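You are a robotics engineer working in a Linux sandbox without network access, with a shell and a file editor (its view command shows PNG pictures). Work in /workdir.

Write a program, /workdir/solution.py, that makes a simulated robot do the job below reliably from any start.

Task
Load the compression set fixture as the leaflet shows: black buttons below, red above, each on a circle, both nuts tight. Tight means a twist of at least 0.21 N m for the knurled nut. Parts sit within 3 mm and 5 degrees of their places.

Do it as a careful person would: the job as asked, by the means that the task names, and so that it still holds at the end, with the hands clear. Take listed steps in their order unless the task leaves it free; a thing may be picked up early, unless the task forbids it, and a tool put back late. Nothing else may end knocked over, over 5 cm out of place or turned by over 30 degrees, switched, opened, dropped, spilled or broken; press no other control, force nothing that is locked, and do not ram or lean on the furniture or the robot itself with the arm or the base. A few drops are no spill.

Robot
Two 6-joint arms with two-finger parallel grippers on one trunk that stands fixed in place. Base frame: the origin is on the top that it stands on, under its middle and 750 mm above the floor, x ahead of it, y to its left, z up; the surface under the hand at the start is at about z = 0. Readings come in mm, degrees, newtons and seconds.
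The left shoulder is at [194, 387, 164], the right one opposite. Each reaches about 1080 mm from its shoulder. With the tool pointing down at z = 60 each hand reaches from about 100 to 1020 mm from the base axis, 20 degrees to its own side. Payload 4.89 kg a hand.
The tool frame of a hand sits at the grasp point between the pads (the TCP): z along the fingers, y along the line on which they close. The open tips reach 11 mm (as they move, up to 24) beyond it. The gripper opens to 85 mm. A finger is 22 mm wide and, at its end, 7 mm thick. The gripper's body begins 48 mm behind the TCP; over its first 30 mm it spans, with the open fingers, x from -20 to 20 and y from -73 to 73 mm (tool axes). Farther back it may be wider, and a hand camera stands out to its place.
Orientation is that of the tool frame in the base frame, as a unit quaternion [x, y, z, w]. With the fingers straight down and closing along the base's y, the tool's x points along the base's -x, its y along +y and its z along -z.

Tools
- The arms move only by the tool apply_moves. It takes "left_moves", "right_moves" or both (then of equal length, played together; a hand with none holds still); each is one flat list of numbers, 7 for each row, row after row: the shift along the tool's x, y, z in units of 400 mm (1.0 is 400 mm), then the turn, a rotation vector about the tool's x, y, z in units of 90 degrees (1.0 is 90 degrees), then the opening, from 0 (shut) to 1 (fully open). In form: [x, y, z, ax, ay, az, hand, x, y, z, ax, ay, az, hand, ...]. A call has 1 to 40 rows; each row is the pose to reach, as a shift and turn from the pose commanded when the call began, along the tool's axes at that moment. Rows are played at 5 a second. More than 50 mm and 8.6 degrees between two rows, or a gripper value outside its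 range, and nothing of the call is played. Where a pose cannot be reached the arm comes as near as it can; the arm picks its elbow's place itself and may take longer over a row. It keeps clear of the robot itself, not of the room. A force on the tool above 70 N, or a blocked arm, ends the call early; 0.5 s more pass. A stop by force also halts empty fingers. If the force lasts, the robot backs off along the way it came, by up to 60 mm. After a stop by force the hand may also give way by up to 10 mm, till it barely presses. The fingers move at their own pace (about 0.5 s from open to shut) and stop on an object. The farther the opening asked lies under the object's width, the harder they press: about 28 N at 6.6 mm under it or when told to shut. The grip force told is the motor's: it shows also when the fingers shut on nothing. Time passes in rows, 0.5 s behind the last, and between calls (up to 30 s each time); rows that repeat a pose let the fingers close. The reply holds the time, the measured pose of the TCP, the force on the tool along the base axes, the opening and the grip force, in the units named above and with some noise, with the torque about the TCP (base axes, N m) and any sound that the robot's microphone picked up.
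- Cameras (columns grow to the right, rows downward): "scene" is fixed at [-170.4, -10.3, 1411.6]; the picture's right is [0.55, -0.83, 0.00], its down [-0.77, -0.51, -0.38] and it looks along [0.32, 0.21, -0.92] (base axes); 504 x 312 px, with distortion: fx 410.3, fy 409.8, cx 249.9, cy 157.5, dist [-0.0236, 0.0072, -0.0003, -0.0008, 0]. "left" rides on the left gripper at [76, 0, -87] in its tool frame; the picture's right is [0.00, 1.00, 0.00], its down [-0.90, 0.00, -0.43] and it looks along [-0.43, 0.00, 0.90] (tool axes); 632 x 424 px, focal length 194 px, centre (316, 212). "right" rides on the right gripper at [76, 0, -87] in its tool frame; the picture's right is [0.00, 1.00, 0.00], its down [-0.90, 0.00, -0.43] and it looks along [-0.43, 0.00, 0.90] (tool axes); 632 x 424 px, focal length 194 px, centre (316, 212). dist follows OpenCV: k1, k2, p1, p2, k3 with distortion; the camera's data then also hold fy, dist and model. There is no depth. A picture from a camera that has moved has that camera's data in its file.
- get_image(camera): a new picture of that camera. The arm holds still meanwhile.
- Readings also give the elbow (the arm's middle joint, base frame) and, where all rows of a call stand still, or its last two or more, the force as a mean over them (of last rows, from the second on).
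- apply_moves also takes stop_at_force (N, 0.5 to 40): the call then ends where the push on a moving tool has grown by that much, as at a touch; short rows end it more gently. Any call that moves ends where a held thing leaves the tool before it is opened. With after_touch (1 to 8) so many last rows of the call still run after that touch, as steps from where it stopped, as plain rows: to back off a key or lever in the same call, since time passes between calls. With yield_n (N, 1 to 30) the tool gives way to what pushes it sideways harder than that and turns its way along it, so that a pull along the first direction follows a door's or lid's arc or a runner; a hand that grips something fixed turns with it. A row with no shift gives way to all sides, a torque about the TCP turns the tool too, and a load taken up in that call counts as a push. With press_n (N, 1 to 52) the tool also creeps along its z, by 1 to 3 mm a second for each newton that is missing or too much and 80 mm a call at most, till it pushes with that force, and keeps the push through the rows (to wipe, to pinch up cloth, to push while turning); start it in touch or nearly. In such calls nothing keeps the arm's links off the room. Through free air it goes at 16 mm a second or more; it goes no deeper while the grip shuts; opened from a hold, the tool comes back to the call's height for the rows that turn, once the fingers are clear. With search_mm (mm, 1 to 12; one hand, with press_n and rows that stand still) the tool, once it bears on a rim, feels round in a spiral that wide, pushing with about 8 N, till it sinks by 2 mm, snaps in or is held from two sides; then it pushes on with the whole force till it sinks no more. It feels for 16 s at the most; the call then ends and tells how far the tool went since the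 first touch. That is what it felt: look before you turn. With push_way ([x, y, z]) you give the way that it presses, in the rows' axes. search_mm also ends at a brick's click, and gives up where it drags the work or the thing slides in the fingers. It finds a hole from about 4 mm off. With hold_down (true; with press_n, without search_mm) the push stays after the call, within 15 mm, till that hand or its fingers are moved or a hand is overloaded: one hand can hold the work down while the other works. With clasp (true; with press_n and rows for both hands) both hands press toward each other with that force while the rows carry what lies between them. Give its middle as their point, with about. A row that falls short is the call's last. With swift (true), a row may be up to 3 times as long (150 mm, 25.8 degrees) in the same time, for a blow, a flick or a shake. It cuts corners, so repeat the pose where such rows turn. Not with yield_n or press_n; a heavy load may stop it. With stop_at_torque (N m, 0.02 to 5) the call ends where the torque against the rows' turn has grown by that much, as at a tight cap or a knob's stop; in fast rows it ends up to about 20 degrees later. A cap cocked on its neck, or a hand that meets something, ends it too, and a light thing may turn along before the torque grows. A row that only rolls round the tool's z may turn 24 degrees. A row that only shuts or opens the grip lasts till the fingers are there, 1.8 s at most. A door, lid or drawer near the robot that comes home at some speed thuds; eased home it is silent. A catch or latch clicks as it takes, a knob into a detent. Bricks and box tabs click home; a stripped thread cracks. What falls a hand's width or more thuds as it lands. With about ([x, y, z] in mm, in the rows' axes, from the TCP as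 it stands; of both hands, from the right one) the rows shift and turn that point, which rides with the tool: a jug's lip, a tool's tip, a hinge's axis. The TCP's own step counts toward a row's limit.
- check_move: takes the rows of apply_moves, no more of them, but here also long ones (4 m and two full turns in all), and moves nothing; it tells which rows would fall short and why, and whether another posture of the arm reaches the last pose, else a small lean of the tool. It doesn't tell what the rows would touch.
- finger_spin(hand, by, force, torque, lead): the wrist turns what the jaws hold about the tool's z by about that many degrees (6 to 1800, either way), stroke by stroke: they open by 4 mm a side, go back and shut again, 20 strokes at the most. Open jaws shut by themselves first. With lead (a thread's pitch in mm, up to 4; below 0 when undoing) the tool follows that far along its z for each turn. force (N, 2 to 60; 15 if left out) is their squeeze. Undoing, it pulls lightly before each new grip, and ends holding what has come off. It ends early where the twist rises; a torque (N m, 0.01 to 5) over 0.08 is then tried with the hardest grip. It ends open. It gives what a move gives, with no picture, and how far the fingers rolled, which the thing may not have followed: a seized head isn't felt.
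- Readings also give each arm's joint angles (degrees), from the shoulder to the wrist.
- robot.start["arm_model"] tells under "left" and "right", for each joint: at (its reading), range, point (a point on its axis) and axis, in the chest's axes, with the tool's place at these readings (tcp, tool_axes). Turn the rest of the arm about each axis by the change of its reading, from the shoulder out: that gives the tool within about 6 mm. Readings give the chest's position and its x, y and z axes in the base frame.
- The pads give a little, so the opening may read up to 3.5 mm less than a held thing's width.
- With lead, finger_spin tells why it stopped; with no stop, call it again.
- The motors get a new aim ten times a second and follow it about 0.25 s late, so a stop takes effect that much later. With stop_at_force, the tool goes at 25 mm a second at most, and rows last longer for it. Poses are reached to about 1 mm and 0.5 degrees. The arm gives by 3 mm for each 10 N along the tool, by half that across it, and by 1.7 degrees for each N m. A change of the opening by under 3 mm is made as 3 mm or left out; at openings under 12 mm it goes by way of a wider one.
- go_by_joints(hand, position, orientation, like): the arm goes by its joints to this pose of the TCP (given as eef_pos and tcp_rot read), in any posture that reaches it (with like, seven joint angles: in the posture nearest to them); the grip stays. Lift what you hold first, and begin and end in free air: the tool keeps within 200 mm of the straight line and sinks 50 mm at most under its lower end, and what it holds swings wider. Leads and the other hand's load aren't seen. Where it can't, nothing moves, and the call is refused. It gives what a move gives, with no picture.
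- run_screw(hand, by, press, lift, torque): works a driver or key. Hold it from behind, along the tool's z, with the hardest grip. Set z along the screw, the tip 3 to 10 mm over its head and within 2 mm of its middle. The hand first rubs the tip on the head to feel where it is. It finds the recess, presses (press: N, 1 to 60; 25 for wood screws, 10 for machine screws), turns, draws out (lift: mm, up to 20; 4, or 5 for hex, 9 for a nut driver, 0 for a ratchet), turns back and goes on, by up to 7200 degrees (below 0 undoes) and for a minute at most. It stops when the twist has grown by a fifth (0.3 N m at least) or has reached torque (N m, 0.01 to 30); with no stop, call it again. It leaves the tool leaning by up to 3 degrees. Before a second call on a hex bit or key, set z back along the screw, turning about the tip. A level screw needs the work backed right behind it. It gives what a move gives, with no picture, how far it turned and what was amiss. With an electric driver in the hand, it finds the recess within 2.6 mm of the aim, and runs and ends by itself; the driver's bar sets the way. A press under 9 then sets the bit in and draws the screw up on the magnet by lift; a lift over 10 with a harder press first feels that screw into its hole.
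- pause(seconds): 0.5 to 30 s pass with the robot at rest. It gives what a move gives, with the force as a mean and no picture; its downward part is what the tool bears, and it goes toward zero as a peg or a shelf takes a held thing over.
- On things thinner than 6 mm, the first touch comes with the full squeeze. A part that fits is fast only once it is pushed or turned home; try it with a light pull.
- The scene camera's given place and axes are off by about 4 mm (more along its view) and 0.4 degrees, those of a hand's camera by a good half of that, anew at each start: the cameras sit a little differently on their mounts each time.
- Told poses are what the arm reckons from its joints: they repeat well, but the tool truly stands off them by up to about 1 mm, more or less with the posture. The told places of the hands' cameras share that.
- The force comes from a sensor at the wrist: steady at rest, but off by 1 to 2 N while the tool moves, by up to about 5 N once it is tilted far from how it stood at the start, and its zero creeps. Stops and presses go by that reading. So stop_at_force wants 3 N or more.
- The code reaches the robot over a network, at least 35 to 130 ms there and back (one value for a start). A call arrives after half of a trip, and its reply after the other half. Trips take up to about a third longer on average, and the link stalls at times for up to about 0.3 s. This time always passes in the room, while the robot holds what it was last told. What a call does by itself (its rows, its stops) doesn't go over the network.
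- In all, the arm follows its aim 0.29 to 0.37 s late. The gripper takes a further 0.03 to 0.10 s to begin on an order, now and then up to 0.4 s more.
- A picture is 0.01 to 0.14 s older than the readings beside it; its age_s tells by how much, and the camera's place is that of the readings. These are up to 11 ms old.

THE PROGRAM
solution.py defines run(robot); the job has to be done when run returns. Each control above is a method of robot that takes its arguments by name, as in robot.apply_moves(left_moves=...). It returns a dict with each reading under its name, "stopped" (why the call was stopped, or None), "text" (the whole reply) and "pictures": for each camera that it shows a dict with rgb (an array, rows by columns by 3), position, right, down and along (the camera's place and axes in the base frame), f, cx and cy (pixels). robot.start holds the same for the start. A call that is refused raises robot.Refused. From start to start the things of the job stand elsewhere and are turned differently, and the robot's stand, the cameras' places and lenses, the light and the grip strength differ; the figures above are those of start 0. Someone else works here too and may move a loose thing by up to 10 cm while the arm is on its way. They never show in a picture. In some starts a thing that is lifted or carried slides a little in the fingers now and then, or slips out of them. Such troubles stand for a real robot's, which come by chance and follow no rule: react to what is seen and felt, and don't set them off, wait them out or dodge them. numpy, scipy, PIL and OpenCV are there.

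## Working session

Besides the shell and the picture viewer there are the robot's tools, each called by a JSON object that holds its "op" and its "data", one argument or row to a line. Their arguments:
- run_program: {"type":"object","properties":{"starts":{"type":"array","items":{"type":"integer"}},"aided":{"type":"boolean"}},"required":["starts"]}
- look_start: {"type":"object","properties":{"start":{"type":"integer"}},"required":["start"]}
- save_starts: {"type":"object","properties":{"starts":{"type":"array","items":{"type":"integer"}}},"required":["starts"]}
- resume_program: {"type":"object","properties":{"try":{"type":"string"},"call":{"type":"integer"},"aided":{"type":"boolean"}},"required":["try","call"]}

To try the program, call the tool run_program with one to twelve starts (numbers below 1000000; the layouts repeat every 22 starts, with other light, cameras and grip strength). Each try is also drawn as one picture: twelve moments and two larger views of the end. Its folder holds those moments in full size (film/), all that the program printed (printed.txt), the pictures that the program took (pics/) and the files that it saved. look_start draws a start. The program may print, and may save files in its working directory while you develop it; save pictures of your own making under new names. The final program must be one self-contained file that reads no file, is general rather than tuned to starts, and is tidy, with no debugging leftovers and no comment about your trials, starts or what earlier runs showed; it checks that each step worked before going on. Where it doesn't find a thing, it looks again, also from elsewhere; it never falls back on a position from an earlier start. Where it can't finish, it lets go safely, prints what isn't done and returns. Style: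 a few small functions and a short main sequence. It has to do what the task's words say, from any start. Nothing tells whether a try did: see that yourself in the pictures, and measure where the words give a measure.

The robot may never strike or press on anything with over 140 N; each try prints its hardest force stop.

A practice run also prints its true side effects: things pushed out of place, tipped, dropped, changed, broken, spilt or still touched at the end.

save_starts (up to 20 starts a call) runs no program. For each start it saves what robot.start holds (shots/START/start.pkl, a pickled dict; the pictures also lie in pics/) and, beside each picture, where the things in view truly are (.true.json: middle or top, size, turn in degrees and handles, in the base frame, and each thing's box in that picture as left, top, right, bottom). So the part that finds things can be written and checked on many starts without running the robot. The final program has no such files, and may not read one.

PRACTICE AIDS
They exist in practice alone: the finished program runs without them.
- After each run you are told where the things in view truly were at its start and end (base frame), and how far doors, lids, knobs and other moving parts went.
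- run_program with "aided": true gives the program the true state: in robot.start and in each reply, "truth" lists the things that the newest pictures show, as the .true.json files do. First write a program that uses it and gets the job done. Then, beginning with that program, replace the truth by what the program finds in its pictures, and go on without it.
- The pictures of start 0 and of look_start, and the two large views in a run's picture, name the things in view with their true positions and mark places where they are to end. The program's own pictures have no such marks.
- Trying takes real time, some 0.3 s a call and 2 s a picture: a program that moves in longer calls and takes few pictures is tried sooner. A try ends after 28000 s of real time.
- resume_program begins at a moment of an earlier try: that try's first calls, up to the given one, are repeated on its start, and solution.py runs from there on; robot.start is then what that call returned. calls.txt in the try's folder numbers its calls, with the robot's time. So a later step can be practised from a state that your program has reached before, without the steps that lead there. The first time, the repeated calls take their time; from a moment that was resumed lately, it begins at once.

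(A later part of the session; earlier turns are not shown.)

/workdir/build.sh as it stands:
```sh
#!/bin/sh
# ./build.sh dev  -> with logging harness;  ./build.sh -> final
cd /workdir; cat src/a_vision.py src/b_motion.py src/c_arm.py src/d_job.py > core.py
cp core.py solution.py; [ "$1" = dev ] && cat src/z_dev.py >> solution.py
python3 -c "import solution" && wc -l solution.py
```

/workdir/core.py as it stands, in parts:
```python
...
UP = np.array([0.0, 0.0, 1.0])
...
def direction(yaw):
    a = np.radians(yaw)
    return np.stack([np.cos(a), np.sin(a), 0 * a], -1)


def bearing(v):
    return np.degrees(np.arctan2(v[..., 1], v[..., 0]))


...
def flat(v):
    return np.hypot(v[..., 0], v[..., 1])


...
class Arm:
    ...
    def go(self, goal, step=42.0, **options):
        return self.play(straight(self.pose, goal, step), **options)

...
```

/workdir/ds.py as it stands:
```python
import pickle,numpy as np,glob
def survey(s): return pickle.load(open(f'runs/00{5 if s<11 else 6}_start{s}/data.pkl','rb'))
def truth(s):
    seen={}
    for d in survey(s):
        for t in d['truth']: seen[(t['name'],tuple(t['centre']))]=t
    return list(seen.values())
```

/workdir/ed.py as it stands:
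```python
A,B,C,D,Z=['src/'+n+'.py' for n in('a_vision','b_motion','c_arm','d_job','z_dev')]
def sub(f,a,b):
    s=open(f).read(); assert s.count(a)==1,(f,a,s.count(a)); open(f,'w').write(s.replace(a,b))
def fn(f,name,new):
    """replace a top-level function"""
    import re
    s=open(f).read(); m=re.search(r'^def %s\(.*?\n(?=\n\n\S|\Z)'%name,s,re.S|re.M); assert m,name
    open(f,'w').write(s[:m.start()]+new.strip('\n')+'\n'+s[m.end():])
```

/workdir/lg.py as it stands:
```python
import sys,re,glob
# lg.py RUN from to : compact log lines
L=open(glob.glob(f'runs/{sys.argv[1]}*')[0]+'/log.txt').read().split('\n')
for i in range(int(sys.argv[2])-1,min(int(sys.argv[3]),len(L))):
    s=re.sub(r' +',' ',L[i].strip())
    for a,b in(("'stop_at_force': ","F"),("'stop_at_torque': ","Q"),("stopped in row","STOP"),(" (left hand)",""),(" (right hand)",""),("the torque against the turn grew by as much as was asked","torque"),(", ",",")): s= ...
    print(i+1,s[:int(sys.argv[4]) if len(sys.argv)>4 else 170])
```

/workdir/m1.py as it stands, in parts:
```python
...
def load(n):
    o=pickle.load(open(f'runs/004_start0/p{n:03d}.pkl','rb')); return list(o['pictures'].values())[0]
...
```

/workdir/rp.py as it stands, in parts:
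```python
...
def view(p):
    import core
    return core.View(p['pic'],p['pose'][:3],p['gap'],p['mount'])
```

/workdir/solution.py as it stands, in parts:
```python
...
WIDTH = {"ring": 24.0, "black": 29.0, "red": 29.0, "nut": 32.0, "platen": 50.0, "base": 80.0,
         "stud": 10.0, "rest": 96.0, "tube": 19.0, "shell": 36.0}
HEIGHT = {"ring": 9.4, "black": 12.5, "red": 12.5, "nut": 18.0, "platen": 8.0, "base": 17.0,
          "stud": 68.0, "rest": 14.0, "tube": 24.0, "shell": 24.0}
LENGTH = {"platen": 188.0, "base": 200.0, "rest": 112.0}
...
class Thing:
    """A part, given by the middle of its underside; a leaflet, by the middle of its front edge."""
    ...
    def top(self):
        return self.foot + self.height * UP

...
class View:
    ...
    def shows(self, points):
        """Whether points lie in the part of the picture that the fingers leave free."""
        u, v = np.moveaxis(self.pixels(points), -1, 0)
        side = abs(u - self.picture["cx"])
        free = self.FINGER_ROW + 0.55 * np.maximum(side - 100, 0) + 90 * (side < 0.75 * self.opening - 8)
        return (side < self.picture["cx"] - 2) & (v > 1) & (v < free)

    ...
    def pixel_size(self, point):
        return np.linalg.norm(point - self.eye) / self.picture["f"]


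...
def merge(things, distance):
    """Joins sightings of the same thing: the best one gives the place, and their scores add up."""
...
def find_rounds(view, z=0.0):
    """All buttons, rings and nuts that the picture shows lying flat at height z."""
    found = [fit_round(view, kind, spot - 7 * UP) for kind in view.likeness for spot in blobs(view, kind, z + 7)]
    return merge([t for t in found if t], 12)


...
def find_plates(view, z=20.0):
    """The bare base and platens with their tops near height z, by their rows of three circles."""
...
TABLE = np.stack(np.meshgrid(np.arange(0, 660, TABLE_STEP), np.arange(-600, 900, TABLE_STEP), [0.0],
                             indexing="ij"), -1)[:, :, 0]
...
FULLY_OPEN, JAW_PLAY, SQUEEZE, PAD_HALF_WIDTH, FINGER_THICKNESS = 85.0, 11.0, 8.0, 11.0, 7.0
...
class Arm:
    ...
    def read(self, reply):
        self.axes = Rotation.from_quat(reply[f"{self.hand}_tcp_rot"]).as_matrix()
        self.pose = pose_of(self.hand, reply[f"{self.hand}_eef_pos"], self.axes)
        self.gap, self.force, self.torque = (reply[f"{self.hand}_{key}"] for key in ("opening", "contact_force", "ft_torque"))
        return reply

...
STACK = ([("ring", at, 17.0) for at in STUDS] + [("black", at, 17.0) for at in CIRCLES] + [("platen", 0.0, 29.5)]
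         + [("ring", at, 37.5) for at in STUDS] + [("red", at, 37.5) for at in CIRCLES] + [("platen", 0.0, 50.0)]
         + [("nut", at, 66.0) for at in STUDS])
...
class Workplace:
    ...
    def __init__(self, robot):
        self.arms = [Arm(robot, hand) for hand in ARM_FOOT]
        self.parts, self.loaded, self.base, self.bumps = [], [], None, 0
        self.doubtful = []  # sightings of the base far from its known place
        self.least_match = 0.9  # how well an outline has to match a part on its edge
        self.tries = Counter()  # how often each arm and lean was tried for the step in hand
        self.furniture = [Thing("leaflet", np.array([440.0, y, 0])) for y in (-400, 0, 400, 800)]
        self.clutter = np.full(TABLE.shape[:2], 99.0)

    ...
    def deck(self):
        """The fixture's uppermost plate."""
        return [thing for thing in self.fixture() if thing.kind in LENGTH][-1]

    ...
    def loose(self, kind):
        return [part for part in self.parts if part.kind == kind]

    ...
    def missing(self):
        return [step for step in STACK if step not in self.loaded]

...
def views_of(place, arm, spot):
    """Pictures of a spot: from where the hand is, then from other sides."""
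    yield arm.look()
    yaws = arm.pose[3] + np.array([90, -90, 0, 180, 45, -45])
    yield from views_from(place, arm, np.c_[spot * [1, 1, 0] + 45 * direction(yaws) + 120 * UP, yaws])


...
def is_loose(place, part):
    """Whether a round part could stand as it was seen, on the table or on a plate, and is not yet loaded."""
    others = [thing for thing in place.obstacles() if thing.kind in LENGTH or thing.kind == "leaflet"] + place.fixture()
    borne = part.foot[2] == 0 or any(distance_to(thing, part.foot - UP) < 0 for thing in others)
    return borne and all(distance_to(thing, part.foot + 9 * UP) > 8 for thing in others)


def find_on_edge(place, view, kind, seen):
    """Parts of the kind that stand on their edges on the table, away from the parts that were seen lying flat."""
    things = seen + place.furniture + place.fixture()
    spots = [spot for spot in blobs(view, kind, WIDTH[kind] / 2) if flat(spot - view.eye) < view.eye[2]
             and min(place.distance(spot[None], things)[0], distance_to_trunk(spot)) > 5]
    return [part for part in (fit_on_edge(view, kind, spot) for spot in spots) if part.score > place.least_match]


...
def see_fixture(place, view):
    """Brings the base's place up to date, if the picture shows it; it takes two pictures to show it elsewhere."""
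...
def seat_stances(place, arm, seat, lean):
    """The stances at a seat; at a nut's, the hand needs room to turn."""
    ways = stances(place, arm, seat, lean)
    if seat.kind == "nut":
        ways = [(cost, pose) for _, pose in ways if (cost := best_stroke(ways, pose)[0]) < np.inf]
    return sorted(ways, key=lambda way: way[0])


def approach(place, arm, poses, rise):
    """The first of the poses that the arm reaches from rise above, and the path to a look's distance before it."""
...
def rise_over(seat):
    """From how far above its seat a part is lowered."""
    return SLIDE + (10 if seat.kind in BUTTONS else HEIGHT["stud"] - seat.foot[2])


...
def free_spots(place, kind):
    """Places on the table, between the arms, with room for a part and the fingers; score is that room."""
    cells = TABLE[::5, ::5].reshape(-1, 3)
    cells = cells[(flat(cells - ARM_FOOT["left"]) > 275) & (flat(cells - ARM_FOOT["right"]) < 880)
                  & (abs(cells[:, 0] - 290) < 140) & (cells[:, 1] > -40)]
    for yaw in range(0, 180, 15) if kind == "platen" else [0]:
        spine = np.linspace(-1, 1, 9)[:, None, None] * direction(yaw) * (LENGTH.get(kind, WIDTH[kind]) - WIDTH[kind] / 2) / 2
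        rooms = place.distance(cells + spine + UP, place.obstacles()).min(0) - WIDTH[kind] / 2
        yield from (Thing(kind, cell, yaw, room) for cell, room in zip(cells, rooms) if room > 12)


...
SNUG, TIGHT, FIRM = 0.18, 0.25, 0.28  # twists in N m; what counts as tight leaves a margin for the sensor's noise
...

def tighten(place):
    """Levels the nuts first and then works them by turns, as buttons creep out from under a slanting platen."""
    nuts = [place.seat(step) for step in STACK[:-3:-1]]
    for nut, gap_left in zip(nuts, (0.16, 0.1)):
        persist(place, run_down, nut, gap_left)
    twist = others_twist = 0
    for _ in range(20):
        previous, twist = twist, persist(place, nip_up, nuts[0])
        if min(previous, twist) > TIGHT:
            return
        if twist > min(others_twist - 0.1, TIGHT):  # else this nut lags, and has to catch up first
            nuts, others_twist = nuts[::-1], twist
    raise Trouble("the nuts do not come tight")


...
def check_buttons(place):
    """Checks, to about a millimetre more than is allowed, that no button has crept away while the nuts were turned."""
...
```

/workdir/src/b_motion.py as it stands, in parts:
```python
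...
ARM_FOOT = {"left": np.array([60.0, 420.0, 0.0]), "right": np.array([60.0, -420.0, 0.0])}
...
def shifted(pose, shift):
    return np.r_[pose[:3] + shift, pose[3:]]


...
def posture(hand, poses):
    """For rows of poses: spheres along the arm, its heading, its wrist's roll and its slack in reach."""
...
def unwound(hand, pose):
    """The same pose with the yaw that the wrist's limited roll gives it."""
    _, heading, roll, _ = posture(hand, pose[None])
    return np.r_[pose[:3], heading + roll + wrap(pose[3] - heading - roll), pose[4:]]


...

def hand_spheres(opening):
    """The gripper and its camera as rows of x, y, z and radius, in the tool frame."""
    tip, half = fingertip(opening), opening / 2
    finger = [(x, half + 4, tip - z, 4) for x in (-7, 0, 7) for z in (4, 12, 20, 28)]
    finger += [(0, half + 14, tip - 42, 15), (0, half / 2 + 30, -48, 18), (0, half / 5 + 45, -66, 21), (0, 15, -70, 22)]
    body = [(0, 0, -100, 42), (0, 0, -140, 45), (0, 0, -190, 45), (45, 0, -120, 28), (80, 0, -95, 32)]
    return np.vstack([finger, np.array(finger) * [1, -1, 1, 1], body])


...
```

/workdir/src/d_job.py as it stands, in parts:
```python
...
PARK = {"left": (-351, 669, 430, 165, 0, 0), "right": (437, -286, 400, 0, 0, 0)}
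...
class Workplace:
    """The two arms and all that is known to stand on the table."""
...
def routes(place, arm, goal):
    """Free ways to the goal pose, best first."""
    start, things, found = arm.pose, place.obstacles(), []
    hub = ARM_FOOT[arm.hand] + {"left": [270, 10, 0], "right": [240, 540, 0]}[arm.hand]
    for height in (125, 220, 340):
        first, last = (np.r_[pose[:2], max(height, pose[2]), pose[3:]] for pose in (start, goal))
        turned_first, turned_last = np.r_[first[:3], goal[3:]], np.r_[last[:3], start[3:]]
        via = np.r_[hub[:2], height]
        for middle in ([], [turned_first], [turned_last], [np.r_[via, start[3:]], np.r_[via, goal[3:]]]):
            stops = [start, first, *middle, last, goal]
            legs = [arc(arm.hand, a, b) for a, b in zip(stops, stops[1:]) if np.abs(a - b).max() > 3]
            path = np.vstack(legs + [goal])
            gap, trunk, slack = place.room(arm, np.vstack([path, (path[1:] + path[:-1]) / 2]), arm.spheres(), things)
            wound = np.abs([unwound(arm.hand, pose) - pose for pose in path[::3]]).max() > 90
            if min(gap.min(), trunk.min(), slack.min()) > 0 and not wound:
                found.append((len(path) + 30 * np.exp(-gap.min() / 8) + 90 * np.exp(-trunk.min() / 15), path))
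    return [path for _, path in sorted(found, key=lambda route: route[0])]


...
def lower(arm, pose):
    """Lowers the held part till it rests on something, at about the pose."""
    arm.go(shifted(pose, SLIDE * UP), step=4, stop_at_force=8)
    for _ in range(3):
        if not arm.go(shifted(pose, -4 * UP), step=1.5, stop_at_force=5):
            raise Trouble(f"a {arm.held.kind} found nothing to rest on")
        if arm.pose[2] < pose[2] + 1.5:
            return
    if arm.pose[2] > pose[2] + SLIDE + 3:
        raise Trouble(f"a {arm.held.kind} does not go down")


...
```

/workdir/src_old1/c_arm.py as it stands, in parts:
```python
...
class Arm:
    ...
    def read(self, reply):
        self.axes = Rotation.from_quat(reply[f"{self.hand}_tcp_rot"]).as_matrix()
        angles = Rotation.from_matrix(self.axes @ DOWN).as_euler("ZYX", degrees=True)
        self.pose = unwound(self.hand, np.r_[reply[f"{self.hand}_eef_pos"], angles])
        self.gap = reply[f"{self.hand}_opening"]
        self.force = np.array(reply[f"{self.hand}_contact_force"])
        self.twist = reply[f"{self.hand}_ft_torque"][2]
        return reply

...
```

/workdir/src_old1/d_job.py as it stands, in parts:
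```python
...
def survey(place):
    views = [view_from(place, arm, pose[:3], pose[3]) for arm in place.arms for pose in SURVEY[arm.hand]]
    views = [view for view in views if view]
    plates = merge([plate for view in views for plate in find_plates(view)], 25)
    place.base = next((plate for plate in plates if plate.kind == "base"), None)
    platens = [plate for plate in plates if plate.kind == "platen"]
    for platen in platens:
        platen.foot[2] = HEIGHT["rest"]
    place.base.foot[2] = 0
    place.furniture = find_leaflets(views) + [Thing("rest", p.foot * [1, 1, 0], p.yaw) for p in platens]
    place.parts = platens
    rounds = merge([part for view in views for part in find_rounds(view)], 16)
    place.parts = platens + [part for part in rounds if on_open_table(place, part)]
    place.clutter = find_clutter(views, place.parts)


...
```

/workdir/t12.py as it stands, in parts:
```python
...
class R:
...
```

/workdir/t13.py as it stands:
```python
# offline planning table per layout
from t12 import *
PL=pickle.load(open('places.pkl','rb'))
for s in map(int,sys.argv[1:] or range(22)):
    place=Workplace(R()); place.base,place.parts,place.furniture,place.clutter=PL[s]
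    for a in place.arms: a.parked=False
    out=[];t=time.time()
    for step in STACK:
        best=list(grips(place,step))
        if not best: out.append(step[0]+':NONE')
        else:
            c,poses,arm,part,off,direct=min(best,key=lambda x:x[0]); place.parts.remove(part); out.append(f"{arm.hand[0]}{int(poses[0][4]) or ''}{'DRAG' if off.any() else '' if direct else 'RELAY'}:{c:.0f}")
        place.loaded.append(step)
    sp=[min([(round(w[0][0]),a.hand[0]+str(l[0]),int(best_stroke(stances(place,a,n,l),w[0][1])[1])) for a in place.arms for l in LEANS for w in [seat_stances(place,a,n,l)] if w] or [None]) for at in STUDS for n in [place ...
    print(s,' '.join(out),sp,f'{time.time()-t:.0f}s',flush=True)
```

```bash
cd /workdir && python3 lg.py 041_start95 475 540 150; grep -c "park .* -> False" runs/03[5-8]*/log.txt runs/041*/log.txt | grep -v ":0"
```

```text
475 > hover left list5
476 #297 t497 l24 [631.5,61.7,100.5] [-164.9 23.9 0.1] F [0.1,-0.7,0.5] T [0.11,0.03,0.09] w 34.7 0.0
477 < hover [ 662.24 70.4 27.87 -165. 24. 0. ]
478 > look_closely left ring[666.11 71.43 0. ]y0.0
479 #298 pic 59
480 < look_closely ring[666.7 71.46 0. ]y0.0
481 > hover left ([ 662.82 70.42 27.87 -165. 24. 0. ]) -> [ 662.82 70.42 27.87 -165. 24. 0. ]
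482 #299 t499 l4 [652.5,67.9,51.4] [-165. 24.3 -0.2] F [0.3,-1.3,0.5] T [0.18,0.05,0.13] w 34.7 0.1
483 #300 t501 l8 {F8} [662.6,70.4,28.3] [-164.9 23.7 0.1] F [0.1,-0.7,0.2] T [0.1,0.02,0.07] w 34.7 0.0
484 #301 t503 l4 [662.5,70.4,28.4] [-164.9 23.7 0.1] F [0.4,-0.9,0.5] T [0.13,0.04,0.1] w 24.1 43.9
485 #302 t505 l4 [630.9,62.0,101.0] [-164.9 23.9 0.1] F [0.4,-0.9,-0.6] T [0.15,0.03,0.09] w 24.1 44.2
486 < fetch (left,(24.00,0.00))
487 > deliver (ring,76.00,37.50) left (24.00,0.00)
488 > hover left list7 42.50
489 #304 t508 l13 [424.7,245.3,219.5] [-97.4 24.2 0.3] F [0.5,-1.4,-0.4] T [0.18,0.04,0.04] w 23.5 43.3
490 #305 t511 l12 [261.2,340.8,138.9] [-49.8 23.5 0. ] F [0.7,-0.8,-0.4] T [0.08,0.08,-0.01] w 23.5 43.0
491 < hover [240.67 366.59 65.9 -49.84 23.74 0.11]
492 #306 pic 60
493 > see_fixture -> False
494 #308 t516 l18 [341.2,431.3,119.9] [40. -0.3 0. ] F [0.0,-0.2,0.5] T [0.05,-0.02,0.02] w 23.5 43.3
495 #309 pic 61
496 > see_fixture -> base[306.63 402.23 0. ]y-154.8
497 > hover left list7 42.50
498 #311 t521 l16 [267.9,348.6,139.8] [-34.9 23.9 -0.3] F [0.1,0.0,-0.2] T [-0.02,0.0,-0.01] w 23.5 42.8
499 < hover [241.36 367.42 65.9 -34.81 23.74 0.11]
500 > see_held_platen left -> None
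501 > thread_on left ring[237.84 369.93 37.5 ]y-154.8 [241.36 367.42 65.9 -34.81 23.74 0.11]
502 #312 t522 l4 [241.8,367.1,108.4] [-34.7 23.9 0.2] F [0.5,-1.4,0.6] T [0.13,0.01,-0.05] w 23.5 43.5
503 #313 t527 l21 {F6} [241.1,367.5,89.8] [-34.8 23.5 0. ] F [0.0,-0.9,-0.6] T [0.09,0.02,-0.04] w 23.5 42.9
504 > lower left [241.1 367.5 65.9 -34.81 23.74 0.11]
505 #314 t529 l5 {F8} [241.0,367.6,78.0] [-34.7 24. 0.1] F [0.1,-1.1,0.3] T [0.09,0.0,-0.04] w 23.5 42.9
506 #315 t532 l13 {F5} [241.0,367.5,65.7] [-34.7 24. 0.2] F [0.1,0.0,1.6] T [-0.03,-0.07,0.0] w 23.5 43.0 STOP 12: force; the commanded pose now lies on t
507 < lower None
508 < thread_on None
509 #316 t534 l4 [241.0,367.5,65.7] [-34.7 24. 0.2] F [0.2,0.0,0.1] T [-0.03,0.0,0.01] w 34.3 0.1
510 #317 t536 l4 [267.3,348.4,138.5] [-34.7 23.9 0.2] F [-0.1,-0.5,-0.3] T [0.06,-0.01,-0.04] w 34.3 0.0
511 > inspect left ()
512 #318 pic 62
513 > see_fixture -> False
514 #320 t540 l18 [332.2,439.4,119.9] [55. -0. 0.3] F [-0.1,-1.0,0.6] T [0.15,-0.02,0.02] w 34.3 0.1
515 #321 pic 63
516 > see_fixture -> base[306.6 402.09 0. ]y-154.8
517 < inspect None
518 < deliver None
519 > fetch (red,-40.00,37.50)
520 > reaches red[342.79 419.13 37.5 ]y-154.8 left (0.00,0.00) -> True
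521 > hover left list8
522 #324 t547 l17 [398.6,54.9,105.9] [-14.6 0.1 -0. ] F [0.3,-0.4,1.3] T [0.08,0.03,0.02] w 40.5 0.1
523 < hover [396.45 54.3 25.19 -15. 0. 0. ]
524 > look_closely left red[396.45 54.3 0. ]y0.0
525 #325 pic 64
526 < look_closely red[396.1 54.35 0. ]y0.0
527 > hover left ([396.1 54.35 25.19 -15. 0. 0. ]) -> [396.1 54.35 25.19 -15. 0. 0. ]
528 #326 t549 l4 [396.3,54.4,51.5] [-15.2 -0.2 -0.1] F [0.9,-0.7,0.5] T [0.12,0.11,0.02] w 40.5 0.1
529 #327 t551 l8 {F8} [396.5,54.2,24.8] [-15.2 -0.2 -0.1] F [0.7,-0.7,0.4] T [0.12,0.09,0.03] w 40.5 0.1
530 #328 t553 l4 [396.7,54.2,25.0] [-15.2 0.2 0.1] F [-0.1,-0.4,0.6] T [0.08,0.0,0.02] w 27.9 27.4
531 #329 t555 l4 [395.0,54.1,105.0] [-14.6 -0.2 -0.1] F [0.2,-0.4,-0.7] T [0.07,0.0,0.01] w 27.9 27.5
532 < fetch (left,(0.00,0.00))
533 > deliver (red,-40.00,37.50) left (0.00,0.00)
534 > hover left list13 22.00
535 #331 t559 l16 [345.1,419.5,143.2] [25. 0.3 0.1] F [0.7,-0.9,0.0] T [0.15,0.08,0.01] w 27.5 26.7
536 < hover [343.36 419.36 62.5 25.22 0.24 0.08]
537 #332 pic 65
538 > see_fixture -> base[306.59 402.32 0. ]y-154.8
539 > hover left list13 22.00 -> [343.36 419.56 62.5 25.17 0.24 0.08]
540 #333 t561 l4 [343.2,420.1,84.3] [25.4 0.1 0.2] F [0.6,-0.7,0.1] T [0.12,0.07,0.03] w 27.2 27.2
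runs/035_start89/log.txt:42
runs/038_start111/log.txt:55
runs/041_start111/log.txt:15
runs/041_start95/log.txt:1
```

```bash
cd /workdir && grep -n "park .* -> False" runs/041_start111/log.txt | head -3; python3 lg.py 041_start111 335 362 150; echo; python3 lg.py 041_start111 770 830 130 | cut -c1-130
```

```text
787:    > park  left -> False
804:    > park  left -> False
944:    > park  left -> False
335 > hover left ([309.65 616.32 33.09 94.46 24. 0. ])
336 #245 t340 l5 [307.0,648.3,106.4] [94.5 23.9 -0.2] F [-0.9,-1.3,0.4] T [0.2,-0.1,0.04] w 60.9 0.1
337 < hover [309.65 616.32 33.09 94.46 24. 0. ]
338 #246 t341 l4 [309.1,626.9,56.7] [94.1 24.3 0.1] F [-0.6,-1.9,-0.3] T [0.24,-0.04,0.03] w 60.9 0.0
339 #247 t344 l8 {F8} [309.0,617.0,33.0] [94.5 23.9 -0.2] F [-0.3,-1.4,0.6] T [0.23,-0.01,0.02] w 60.9 0.1
340 #248 t345 l4 [309.5,616.8,33.1] [94.5 23.8 -0.3] F [-2.4,-0.5,0.6] T [0.25,-0.08,0.02] w 50.0 34.9
341 #249 t347 l4 [306.6,648.6,105.8] [94.7 24. 0.5] F [-0.8,-1.3,-6.2] T [0.17,-0.09,0.01] w 50.0 35.3
342 < fetch (left,(24.00,0.00))
343 > deliver (platen,0.00,29.50) left (24.00,0.00)
344 > hover left ([212.42 363.74 48.4 -71.44 23.78 -0.3 ]) 50.50
345 #250 check left hand would fall (row 33: the arm would meet the robot's body; short by 3.0 mm and 0.0 degrees; another pos
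346 #251 check left hand would fall (row 34: the arm would meet the robot's body; short by 3.0 mm and 0.0 degrees; another pos
347 #252 check left hand would fall (row 34: the arm would meet the robot's body; short by 3.0 mm and 0.0 degrees; another pos
348 < hover None
349 !! TROUBLE the seat of a platen cannot be reached
350 > regroup
351 #253 t349 l6 {F25} [307.0,648.5,125.1] [94.7 24. 0.5] F [-1.1,-1.3,-6.0] T [0.21,-0.14,0.03] w 50.0 34.7
352 > set_aside left
353 > hover left ([309.51 616.8 33.1 94.49 23.78 -0.3 ])
354 #255 t351 l4 [306.9,649.0,106.4] [94.5 23.8 -0.3] F [-0.1,-1.0,-5.6] T [0.17,0.01,-0.02] w 50.0 34.5
355 < hover [309.51 616.8 33.1 94.49 23.78 -0.3 ]
356 > see_held_platen left
357 #256 pic 41
358 held [-4.18 0.1 19.34] [94.35 0.06 0.02]
359 < see_held_platen None
360 #257 t352 l4 [310.0,617.0,55.9] [94.5 23.8 -0.3] F [-0.9,-1.0,-5.4] T [0.17,-0.08,0.03] w 50.0 35.3
361 > lower left [309.55 617.36 33.59 94.59 23.71 -0.32]
362 #258 t354 l5 {F8} [309.7,618.1,45.4] [94.5 23.8 -0.3] F [-0.9,-1.1,-5.4] T [0.21,-0.12,0.05] w 50.0 34.7

770 > start_nut left nut[186.49 438.69 66. ]y108.7 [193.52 440.97 93.4 18.83 36.02 0.24]
771 > stroke_angle left nut[186.49 438.69 66. ]y108.7 [193.52 440.97 93.4 18.83 36.02 0.24] -> 60
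772 #503 t698 l4 [193.2,441.2,107.5] [18.8 35.9 0. ] F [-0.8,-0.9,-2.2] T [0.14,0.0,-0.07] w 31.5 33.7
773 #504 t702 l21 {F6} [193.1,441.0,94.4] [18.6 35.9 -0.2] F [-0.2,-0.4,-5.6] T [0.11,-0.04,-0.07] w 31.5 33.5 STOP 16: force; the
774 #505 t703 l8 {F6} [193.5,440.8,94.4] [18.8 35.9 0. ] F [-0.8,-0.9,-1.1] T [0.13,0.0,-0.07] w 31.5 34.1 STOP 4: force; the comm
775 #506 t706 l11 {'press_n': 4,'push_way': [-0.5860240520775248,-0.00033977506890439657,0.8102935856463022]} [192.0,434.3,93.9] [
776 #507 t707 l10 {F9} [192.0,434.4,93.9] [-40.8 36.4 0. ] F [0.5,1.7,-0.8] T [-0.11,0.09,0.12] w 31.5 33.7 STOP 6: force; the com
777 < start_nut None
778 #508 t709 l4 [191.5,433.5,93.8] [-41.3 36.4 -0. ] F [1.0,1.1,-0.7] T [-0.08,0.15,0.14] w 42.8 0.0
779 #509 t711 l4 [226.4,403.9,155.2] [-41.2 36.1 -0.1] F [0.1,0.8,-1.1] T [-0.03,0.06,0.05] w 42.8 0.1
780 > inspect left ()
781 #510 pic 74 ([211.0,367.0,34.0],-71.0) ([235.0,295.0,74.0],155.0) ([187.0,439.0,76.0],-137.0)
782 > see_fixture -> False
783 < inspect None
784 < deliver None
785 > run_down nut[186.49 438.69 66. ]y108.7 0.16
786 > hover right ([186.49 438.69 90.97 228.69 0. 0. ],[186.49 438.69 90.97 213.69 0. 0. ],[186.49 438.69 90.97 198.69 0. 0. ],[18
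787 > park left -> False
788 < hover None
789 > hover left ([193.43 441.04 92.95 18.69 36. 0. ],[193.8 439.16 92.95 3.69 36. 0. ],[193.67 437.25 92.95 -11.31 36. 0. ],[192.
790 #512 t715 l12 [237.5,456.3,157.9] [18.6 36.1 -0.1] F [-1.0,-1.3,-1.5] T [0.15,-0.03,-0.1] w 42.8 0.0
791 < hover [193.43 441.04 92.95 18.69 36. 0. ]
792 #513 pic 75 ([211.0,367.0,34.0],-71.0) ([235.0,295.0,74.0],155.0) ([187.0,439.0,76.0],-137.0)
793 > stroke_angle left nut[186.49 438.69 66. ]y108.7 [193.43 441.04 84.45 18.69 36. 0. ]
794 #515 check left hand would fall (row 7: the arm would meet the robot's body; short by 1.0 mm and 4.0 degrees; another post
795 #517 check left hand would fall (row 7: the arm would meet the robot's body; short by 1.0 mm and 4.0 degrees; another post
796 !! TROUBLE there is no room to turn a nut
797 > regroup
798 #518 t717 l4 [237.5,456.3,157.9] [18.5 36.2 -0.1] F [-1.2,-1.5,-1.3] T [0.19,-0.06,-0.12] w 53.5 0.1
799 #519 t718 l3 [244.3,458.0,167.6] [18.5 36.2 -0.1] F [-1.2,-1.0,-2.0] T [0.09,0.01,-0.09] w 54.0 0.0
800 #520 pic 76 ([211.0,367.0,34.0],-71.0) ([235.0,295.0,74.0],155.0) ([187.0,439.0,76.0],-137.0)
801 < regroup None
802 > run_down nut[186.49 438.69 66. ]y108.7 0.16
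803 > hover right ([186.49 438.69 90.97 228.69 0. 0. ],[186.49 438.69 90.97 213.69 0. 0. ],[186.49 438.69 90.97 198.69 0. 0. ],[18
804 > park left -> False
805 < hover None
806 > hover left list6
807 #522 t721 l6 [245.7,478.5,145.0] [34.2 47.9 0.4] F [-2.0,-2.0,-2.0] T [0.11,-0.05,-0.06] w 42.8 0.2
808 < hover [196.55 445.4 91.38 33.69 48. 0. ]
809 #523 pic 77 ([211.0,367.0,34.0],-71.0) ([235.0,295.0,74.0],155.0) ([187.0,439.0,76.0],-137.0)
810 > stroke_angle left nut[185.12 437.96 66. ]y108.7 [195.18 444.66 82.88 33.69 48. 0. ]
811 #526 check left hand would fall (row 9: the arm would meet the robot's body; short by 1.0 mm and 3.0 degrees; another post
812 < stroke_angle 45
813 > feel_platen left nut[185.12 437.96 66. ]y108.7 [195.18 444.66 92.88 33.69 48. 0. ]
814 > hover left list8
815 #532 t724 l5 [278.8,408.4,134.0] [33.4 49.9 1.9] F [-2.0,-1.2,-2.1] T [0.04,0.02,-0.02] w 42.8 0.1
816 < hover [226.52 376.15 81.93 33.69 50. 2. ]
817 > feel left [226.52 376.15 81.93 33.69 50. 2. ]
818 #533 t725 l4 [227.0,375.8,95.4] [33.4 49.9 1.9] F [-1.2,-1.7,-2.2] T [0.09,0.06,-0.13] w 0.0 33.6
819 #534 t727 l10 {F5} [227.1,375.9,81.3] [34. 50. 1.9] F [-2.2,-1.8,0.6] T [0.09,0.01,-0.08] w 0.0 34.2 STOP 9: force; the comman
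820 #535 t728 l8 {F5} [227.2,376.0,81.3] [34. 50. 1.9] F [-2.5,-1.7,0.0] T [0.09,0.02,-0.07] w 0.0 34.2 STOP 4: force; the command
821 #536 t730 l3 [225.7,375.7,101.9] [33.6 50. 2. ] F [-1.6,-1.4,-2.3] T [0.04,0.05,-0.08] w 0.0 33.5
822 #537 t732 l4 [225.7,375.7,101.8] [33.6 50. 2. ] F [-1.8,-1.6,-2.2] T [0.07,0.02,-0.09] w 42.8 0.1
823 < feel 57.38
824 > hover left ([195.18 444.66 92.88 33.69 48. 0. ])
825 #539 t734 l7 [244.6,477.8,146.3] [34. 48. 0.3] F [-1.7,-2.3,-1.7] T [0.17,-0.05,-0.16] w 42.8 0.0
826 < hover [195.18 444.66 92.88 33.69 48. 0. ]
827 < feel_platen 57.38
828 > feel left [200.8 447.41 99.93 33.69 50. 2. ]
829 #540 t735 l4 [200.9,447.7,114.2] [33.3 49.7 1.5] F [-1.7,-1.4,-1.8] T [0.07,0.0,-0.05] w 0.0 35.4
830 #541 t737 l11 {F5} [201.2,448.1,108.4] [33.3 49.9 1.6] F [-2.1,-1.5,-0.7] T [0.1,-0.09,-0.05] w 0.0 35.0 STOP 5: force; the co
```

```bash
cd /workdir && cat > t39.py <<'E'
from t12 import *
PL=pickle.load(open('places.pkl','rb'))
place=Workplace(R()); place.base,place.parts,place.furniture,place.clutter=PL[7]
arm=place.arms[0]; arm.opening=26.9
arm.pose=unwound('left',np.array([645.6,-48.7,168.6,-29.9,11.9,.3]))
print([(t.kind,t.foot,t.yaw) for t in place.furniture])
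room=place.room
def spy(arm,poses,sp,things):
    g,t,s=room(arm,poses,sp,things); print(len(poses),'gap',g.min().round(),poses[g.argmin()],'trunk',t.min().round(),'slack',s.min().round(),poses[s.argmin()]); return g,t,s
place.room=spy
print(len(routes(place,arm,np.array(PARK['left'],float))))
E
python3 t39.py
```

```text
[('leaflet', array([504., 404.,   0.]), np.float64(0.0)), ('leaflet', array([ 507., -355.,    0.]), np.float64(0.0)), ('rest', array([255.6, 637.9,   0. ]), np.float64(-95.59671179812649)), ('rest', array([351.1, 628.5,   0. ]), np.float64(84.38757945374603))]
121 gap -17.0 [712.4 588.  242.7  25.3   8.5   0.2] trunk 285.0 slack 76.0 [666.6 -13.5 173.  -26.7  11.7   0.3]
177 gap -23.0 [698. 622. 247. 165.   0.   0.] trunk 285.0 slack -1.0 [645.6 -48.7 168.6 144.1   1.3   0. ]
177 gap -25.0 [705.2 605.  244.8 -29.9  11.9   0.3] trunk 285.0 slack -1.0 [-247.6  829.3  399.5  -29.9   11.9    0.3]
155 gap -39.0 [594.5 169.9 154.1 -29.9  11.9   0.3] trunk 65.0 slack 54.0 [330.  430.  125.  126.7   2.3   0.1]
123 gap -15.0 [708.4 597.9 280.5  26.3   8.5   0.2] trunk 285.0 slack 53.0 [645.6 -48.7 220.  -29.9  11.9   0.3]
179 gap -14.0 [700.9 615.  282.3 165.    0.    0. ] trunk 285.0 slack -1.0 [645.6 -48.7 220.  144.1   1.3   0. ]
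179 gap -14.0 [708.4 597.9 280.5 -29.9  11.9   0.3] trunk 285.0 slack -1.0 [-245.2  831.7  405.1  -29.9   11.9    0.3]
159 gap -10.0 [594.5 169.9 220.  -29.9  11.9   0.3] trunk 113.0 slack 53.0 [645.6 -48.7 220.  -29.9  11.9   0.3]
129 gap 19.0 [350.  952.  388.1  74.2   5.5   0.1] trunk 223.0 slack -4.0 [645.6 -48.7 340.  -29.9  11.9   0.3]
185 gap 19.0 [350.  952.  388.1 165.    0.    0. ] trunk 223.0 slack -4.0 [645.6 -48.7 340.  -29.9  11.9   0.3]
185 gap 19.0 [302.  968.3 390.3 -29.9  11.9   0.3] trunk 223.0 slack -4.0 [645.6 -48.7 340.  -29.9  11.9   0.3]
163 gap 19.0 [274.1 684.5 370.  165.    0.    0. ] trunk 173.0 slack -4.0 [645.6 -48.7 340.  -29.9  11.9   0.3]
0
```

```bash
cd /workdir && python3 - <<'E'
from ed import *
sub(B,'''def hand_spheres(opening):''','''def raised(hand, pose, height):
    """The pose lifted to the height, and drawn in where the arm would not reach so far up there."""
    pose, out = np.r_[pose[:2], max(height, pose[2]), pose[3:]], pose[:3] - ARM_FOOT[hand]
    short = max(5 - posture(hand, pose[None])[3][0], 0) * (flat(out) > 600)
    return shifted(pose, -1.5 * short * direction(bearing(out)))


def hand_spheres(opening):''')
sub(D,"first, last = (np.r_[pose[:2], max(height, pose[2]), pose[3:]] for pose in (start, goal))","first, last = raised(arm.hand, start, height), raised(arm.hand, goal, height)")
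sub(D,"""        if not arm.go(shifted(pose, -4 * UP), step=1.5, stop_at_force=5):""","""        if not arm.go(shifted(pose, -6 * UP), step=1.5, stop_at_force=5):""")
E
./build.sh dev; python3 t39.py | tail -5
```

```text
1508 solution.py
127 gap 19.0 [345.9 947.  388.1  74.3   5.5   0.1] trunk 239.0 slack 8.0 [634.8 -40.1 340.  -29.9  11.9   0.3]
183 gap 19.0 [345.9 947.  388.1 165.    0.    0. ] trunk 239.0 slack -1.0 [634.8 -40.1 340.  144.1   1.3   0. ]
183 gap 19.0 [297.6 963.  390.4 -29.9  11.9   0.3] trunk 239.0 slack -1.0 [-241.8  832.9  419.1  -29.9   11.9    0.3]
161 gap 19.0 [274.1 684.5 370.  165.    0.    0. ] trunk 173.0 slack 8.0 [634.8 -40.1 340.  -29.9  11.9   0.3]
2
```

```bash
cd /workdir && python3 - <<'E'
from ed import *
sub(D,'''        self.furniture = [Thing("leaflet", np.array([440.0, y, 0])) for y in (-400, 0, 400, 800)]
''','''        # Till the survey has found the leaflets, the hands keep off the whole back of the table.
        self.furniture = [Thing("leaflet", np.array([440.0, y, 0])) for y in (-400, 0, 400, 800)]
''')
sub(D,'''    """Levels the nuts first and then works them by turns, as buttons creep out from under a slanting platen."""
''','''    """Makes both nuts tight and gives the twists that they bore.

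    They are levelled first and then worked by turns, as buttons creep out from under a slanting platen.
    """
''')
sub(D,'''        if min(previous, twist) > TIGHT:
            return
''','''        if min(previous, twist) > TIGHT:
            return previous, twist
''')
sub(D,'''        tighten(place)
        check_buttons(place)
    except Trouble as trouble:
        print(f"Not finished, with {len(place.loaded)} of {len(STACK)} parts on the fixture: {trouble}.")
''','''        twists = tighten(place)
        check_buttons(place)
        print(f"The fixture is loaded, and its nuts bore {twists[0]:.2f} and {twists[1]:.2f} N m.")
    except Trouble as trouble:
        print(f"Not finished: {trouble}. Parts not loaded: {', '.join(step[0] for step in place.missing()) or 'none'}.")
''')
E
./build.sh; awk 'length>120{print FILENAME": "FNR": "length}' solution.py; python3 -m pyflakes solution.py 2>&1 | head; grep -n -i -E "trial|start [0-9]|debug|truth|dbg|todo|open\(" solution.py; head -12 runs/041_start95/calls.txt; ls runs/041_start95; ls runs/041_start95/pics | tail -4
```

```text
1431 solution.py
solution.py: 309: 121
solution.py: 379: 124
solution.py: 552: 126
solution.py: 798: 122
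solution.py: 832: 122
solution.py: 834: 126
solution.py: 837: 127
solution.py: 886: 121
solution.py: 919: 121
solution.py: 920: 132
solution.py: 967: 123
solution.py: 979: 121
solution.py: 1163: 122
solution.py: 1183: 125
python3.13: No module named pyflakes
1 0.1 s check_move
2 3.3 s apply_moves
3 3.4 s check_move
4 6.8 s apply_moves
5 6.9 s get_image
6 7.0 s check_move
7 9.4 s apply_moves
8 9.5 s get_image
9 9.7 s check_move
10 12.8 s apply_moves
11 12.9 s get_image
12 13.1 s check_move
calls.txt
film
film.png
log.txt
pics
pics.pkl
printed.txt
solution.py
854_right.json
854_right.png
857_right.json
857_right.png
```

```bash
cd /workdir && awk 'length>120{print FILENAME":"FNR": "$0}' src/[a-d]*.py
```

```text
src/a_vision.py:309:             found.append(Thing(kind, middle - HEIGHT[kind] * UP, bearing(axes[:, 0]), support / view.pixel_size(middle)))
src/a_vision.py:379:         least = np.where(view.shows(TABLE + 6 * UP) & (flat(TABLE - view.eye) < view.eye[2]), np.minimum(least, odd), least)
src/c_arm.py:21:         self.gap, self.force, self.torque = (reply[f"{self.hand}_{key}"] for key in ("opening", "contact_force", "ft_torque"))
src/d_job.py:166:     place.parts += [part for part in merge([p for view in views for p in find_rounds(view)], 16) if is_loose(place, part)]
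src/d_job.py:200:     levels = {0.0} | {round(plate.top[2], 1) for plate in [place.deck()] + place.loose("platen") if view.shows(plate.top)}
src/d_job.py:202:     seen += [plate for plate in find_plates(view, 15.0) if plate.kind == "platen" and flat(plate.foot - place.base.foot) > 50]
src/d_job.py:205:     fallen = merge([part for kind in filter(place.lacks, view.likeness) for part in find_on_edge(place, view, kind, seen)], 16)
src/d_job.py:254:         arm.held_foot, arm.held_axes = (top - HEIGHT["platen"] * axes[:, 2] - arm.pose[:3]) @ arm.axes, arm.axes.T @ axes
src/d_job.py:287:     gap, trunk, slack = np.min([place.room(arm, p, hand_spheres(WIDTH[part.kind] + JAW_PLAY), things) for p in above], 0)
src/d_job.py:288:     cost = (8 * np.exp(-gap / 4) + 23 * np.exp(-trunk / 12) + 3 * np.exp(-slack / 10) + 1.5 * max(lean[0] / 12, -lean[0] / 8) ** 1.5
src/d_job.py:335:     return approach(place, arm, [pose for _, pose in seat_stances(place, arm, seat, lean)], rise_over(seat))[0] is not None
src/d_job.py:347:                 yield ways[0][0] + extra - 80 * on_fixture, [pose for _, pose in ways[:8]], arm, part, off_centre, direct
src/d_job.py:531:     any(see_fixture(place, view) for view in islice(views_of(place, arm, place.deck().top), 3 if kind == "platen" else 7))
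src/d_job.py:551:         spine = np.linspace(-1, 1, 9)[:, None, None] * direction(yaw) * (LENGTH.get(kind, WIDTH[kind]) - WIDTH[kind] / 2) / 2
```

```bash
cd /workdir && python3 - <<'E'
from ed import *
sub(A,'''            found.append(Thing(kind, middle - HEIGHT[kind] * UP, bearing(axes[:, 0]), support / view.pixel_size(middle)))
''','''            trust = support / view.pixel_size(middle)
            found.append(Thing(kind, middle - HEIGHT[kind] * UP, bearing(axes[:, 0]), trust))
''')
sub(A,'''        least = np.where(view.shows(TABLE + 6 * UP) & (flat(TABLE - view.eye) < view.eye[2]), np.minimum(least, odd), least)
''','''        shown = view.shows(TABLE + 6 * UP) & (flat(TABLE - view.eye) < view.eye[2])
        least = np.where(shown, np.minimum(least, odd), least)
''')
sub(C,'''        self.gap, self.force, self.torque = (reply[f"{self.hand}_{key}"] for key in ("opening", "contact_force", "ft_torque"))
''','''        self.gap = reply[f"{self.hand}_opening"]
        self.force, self.torque = reply[f"{self.hand}_contact_force"], reply[f"{self.hand}_ft_torque"]
''')
sub(D,'''    place.parts += [part for part in merge([p for view in views for p in find_rounds(view)], 16) if is_loose(place, part)]
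''','''    rounds = merge([part for view in views for part in find_rounds(view)], 16)
    place.parts += [part for part in rounds if is_loose(place, part)]
''')
sub(D,'''    levels = {0.0} | {round(plate.top[2], 1) for plate in [place.deck()] + place.loose("platen") if view.shows(plate.top)}
''','''    plates = [place.deck()] + place.loose("platen")
    levels = {0.0} | {round(plate.top[2], 1) for plate in plates if view.shows(plate.top)}
''')
sub(D,'''    seen += [plate for plate in find_plates(view, 15.0) if plate.kind == "platen" and flat(plate.foot - place.base.foot) > 50]
''','''    seen += [plate for plate in find_plates(view, 15.0)
             if plate.kind == "platen" and flat(plate.foot - place.base.foot) > 50]
''')
sub(D,'''    fallen = merge([part for kind in filter(place.lacks, view.likeness) for part in find_on_edge(place, view, kind, seen)], 16)
''','''    lacking = filter(place.lacks, view.likeness)
    fallen = merge([part for kind in lacking for part in find_on_edge(place, view, kind, seen)], 16)
''')
sub(D,'''        arm.held_foot, arm.held_axes = (top - HEIGHT["platen"] * axes[:, 2] - arm.pose[:3]) @ arm.axes, arm.axes.T @ axes
''','''        arm.held_foot = (top - HEIGHT["platen"] * axes[:, 2] - arm.pose[:3]) @ arm.axes
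        arm.held_axes = arm.axes.T @ axes
''')
sub(D,'''    gap, trunk, slack = np.min([place.room(arm, p, hand_spheres(WIDTH[part.kind] + JAW_PLAY), things) for p in above], 0)
    cost = (8 * np.exp(-gap / 4) + 23 * np.exp(-trunk / 12) + 3 * np.exp(-slack / 10) + 1.5 * max(lean[0] / 12, -lean[0] / 8) ** 1.5
''','''    spheres = hand_spheres(WIDTH[part.kind] + JAW_PLAY)
    gap, trunk, slack = np.min([place.room(arm, level, spheres, things) for level in above], 0)
    cost = (8 * np.exp(-gap / 4) + 23 * np.exp(-trunk / 12) + 3 * np.exp(-slack / 10)
            + 1.5 * max(lean[0] / 12, -lean[0] / 8) ** 1.5
''')
sub(D,'''    return approach(place, arm, [pose for _, pose in seat_stances(place, arm, seat, lean)], rise_over(seat))[0] is not None
''','''    poses = [pose for _, pose in seat_stances(place, arm, seat, lean)]
    return approach(place, arm, poses, rise_over(seat))[0] is not None
''')
sub(D,'''                yield ways[0][0] + extra - 80 * on_fixture, [pose for _, pose in ways[:8]], arm, part, off_centre, direct
''','''                cost = ways[0][0] + extra - 80 * on_fixture
                yield cost, [pose for _, pose in ways[:8]], arm, part, off_centre, direct
''')
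sub(D,'''    any(see_fixture(place, view) for view in islice(views_of(place, arm, place.deck().top), 3 if kind == "platen" else 7))
''','''    for view in islice(views_of(place, arm, place.deck().top), 3 if kind == "platen" else 7):
        if see_fixture(place, view):
            break
''')
sub(D,'''    for yaw in range(0, 180, 15) if kind == "platen" else [0]:
        spine = np.linspace(-1, 1, 9)[:, None, None] * direction(yaw) * (LENGTH.get(kind, WIDTH[kind]) - WIDTH[kind] / 2) / 2
''','''    half = (LENGTH.get(kind, WIDTH[kind]) - WIDTH[kind] / 2) / 2
    for yaw in range(0, 180, 15) if kind == "platen" else [0]:
        spine = np.linspace(-half, half, 9)[:, None, None] * direction(yaw)
''')
E
./build.sh; awk 'length>120{print FILENAME": "FNR": "length}' solution.py
python3 - <<'E'
import ast,builtins
src=open('/workdir/solution.py').read(); t=ast.parse(src)
names=[n.id for n in ast.walk(t) if isinstance(n,ast.Name) and isinstance(n.ctx,ast.Load)]+[n.attr for n in ast.walk(t) if isinstance(n,ast.Attribute)]
defs=[n.name for n in ast.walk(t) if isinstance(n,(ast.FunctionDef,ast.ClassDef))]+[a.asname or a.name for n in t.body if isinstance(n,(ast.Import,ast.ImportFrom)) for a in n.names]+[x.id for n in t.body if isinstance(n,ast.Assign) for x in ast.walk(n) if isinstance(x,ast.Name) and isinstance(x.ctx,ast.Store)]
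print('unused',[d for d in defs if d not in names])
E
python3 t13.py 1 | cut -c1-150; md5sum solution.py; cp solution.py final_v1.py
```

```text
1446 solution.py
unused ['run', '__init__', '__init__', '__init__']
1 r:1 r:10 r:1 r:2 r:9 l24:13 r:1 r-12:11 r:1 r:2 r:7 l24:13 r:6 l36:34 [(5, 'r0', 150), (21, 'r0', 60)] 15s
77de0b990bf21b71b783db760bb3806b  solution.py
```

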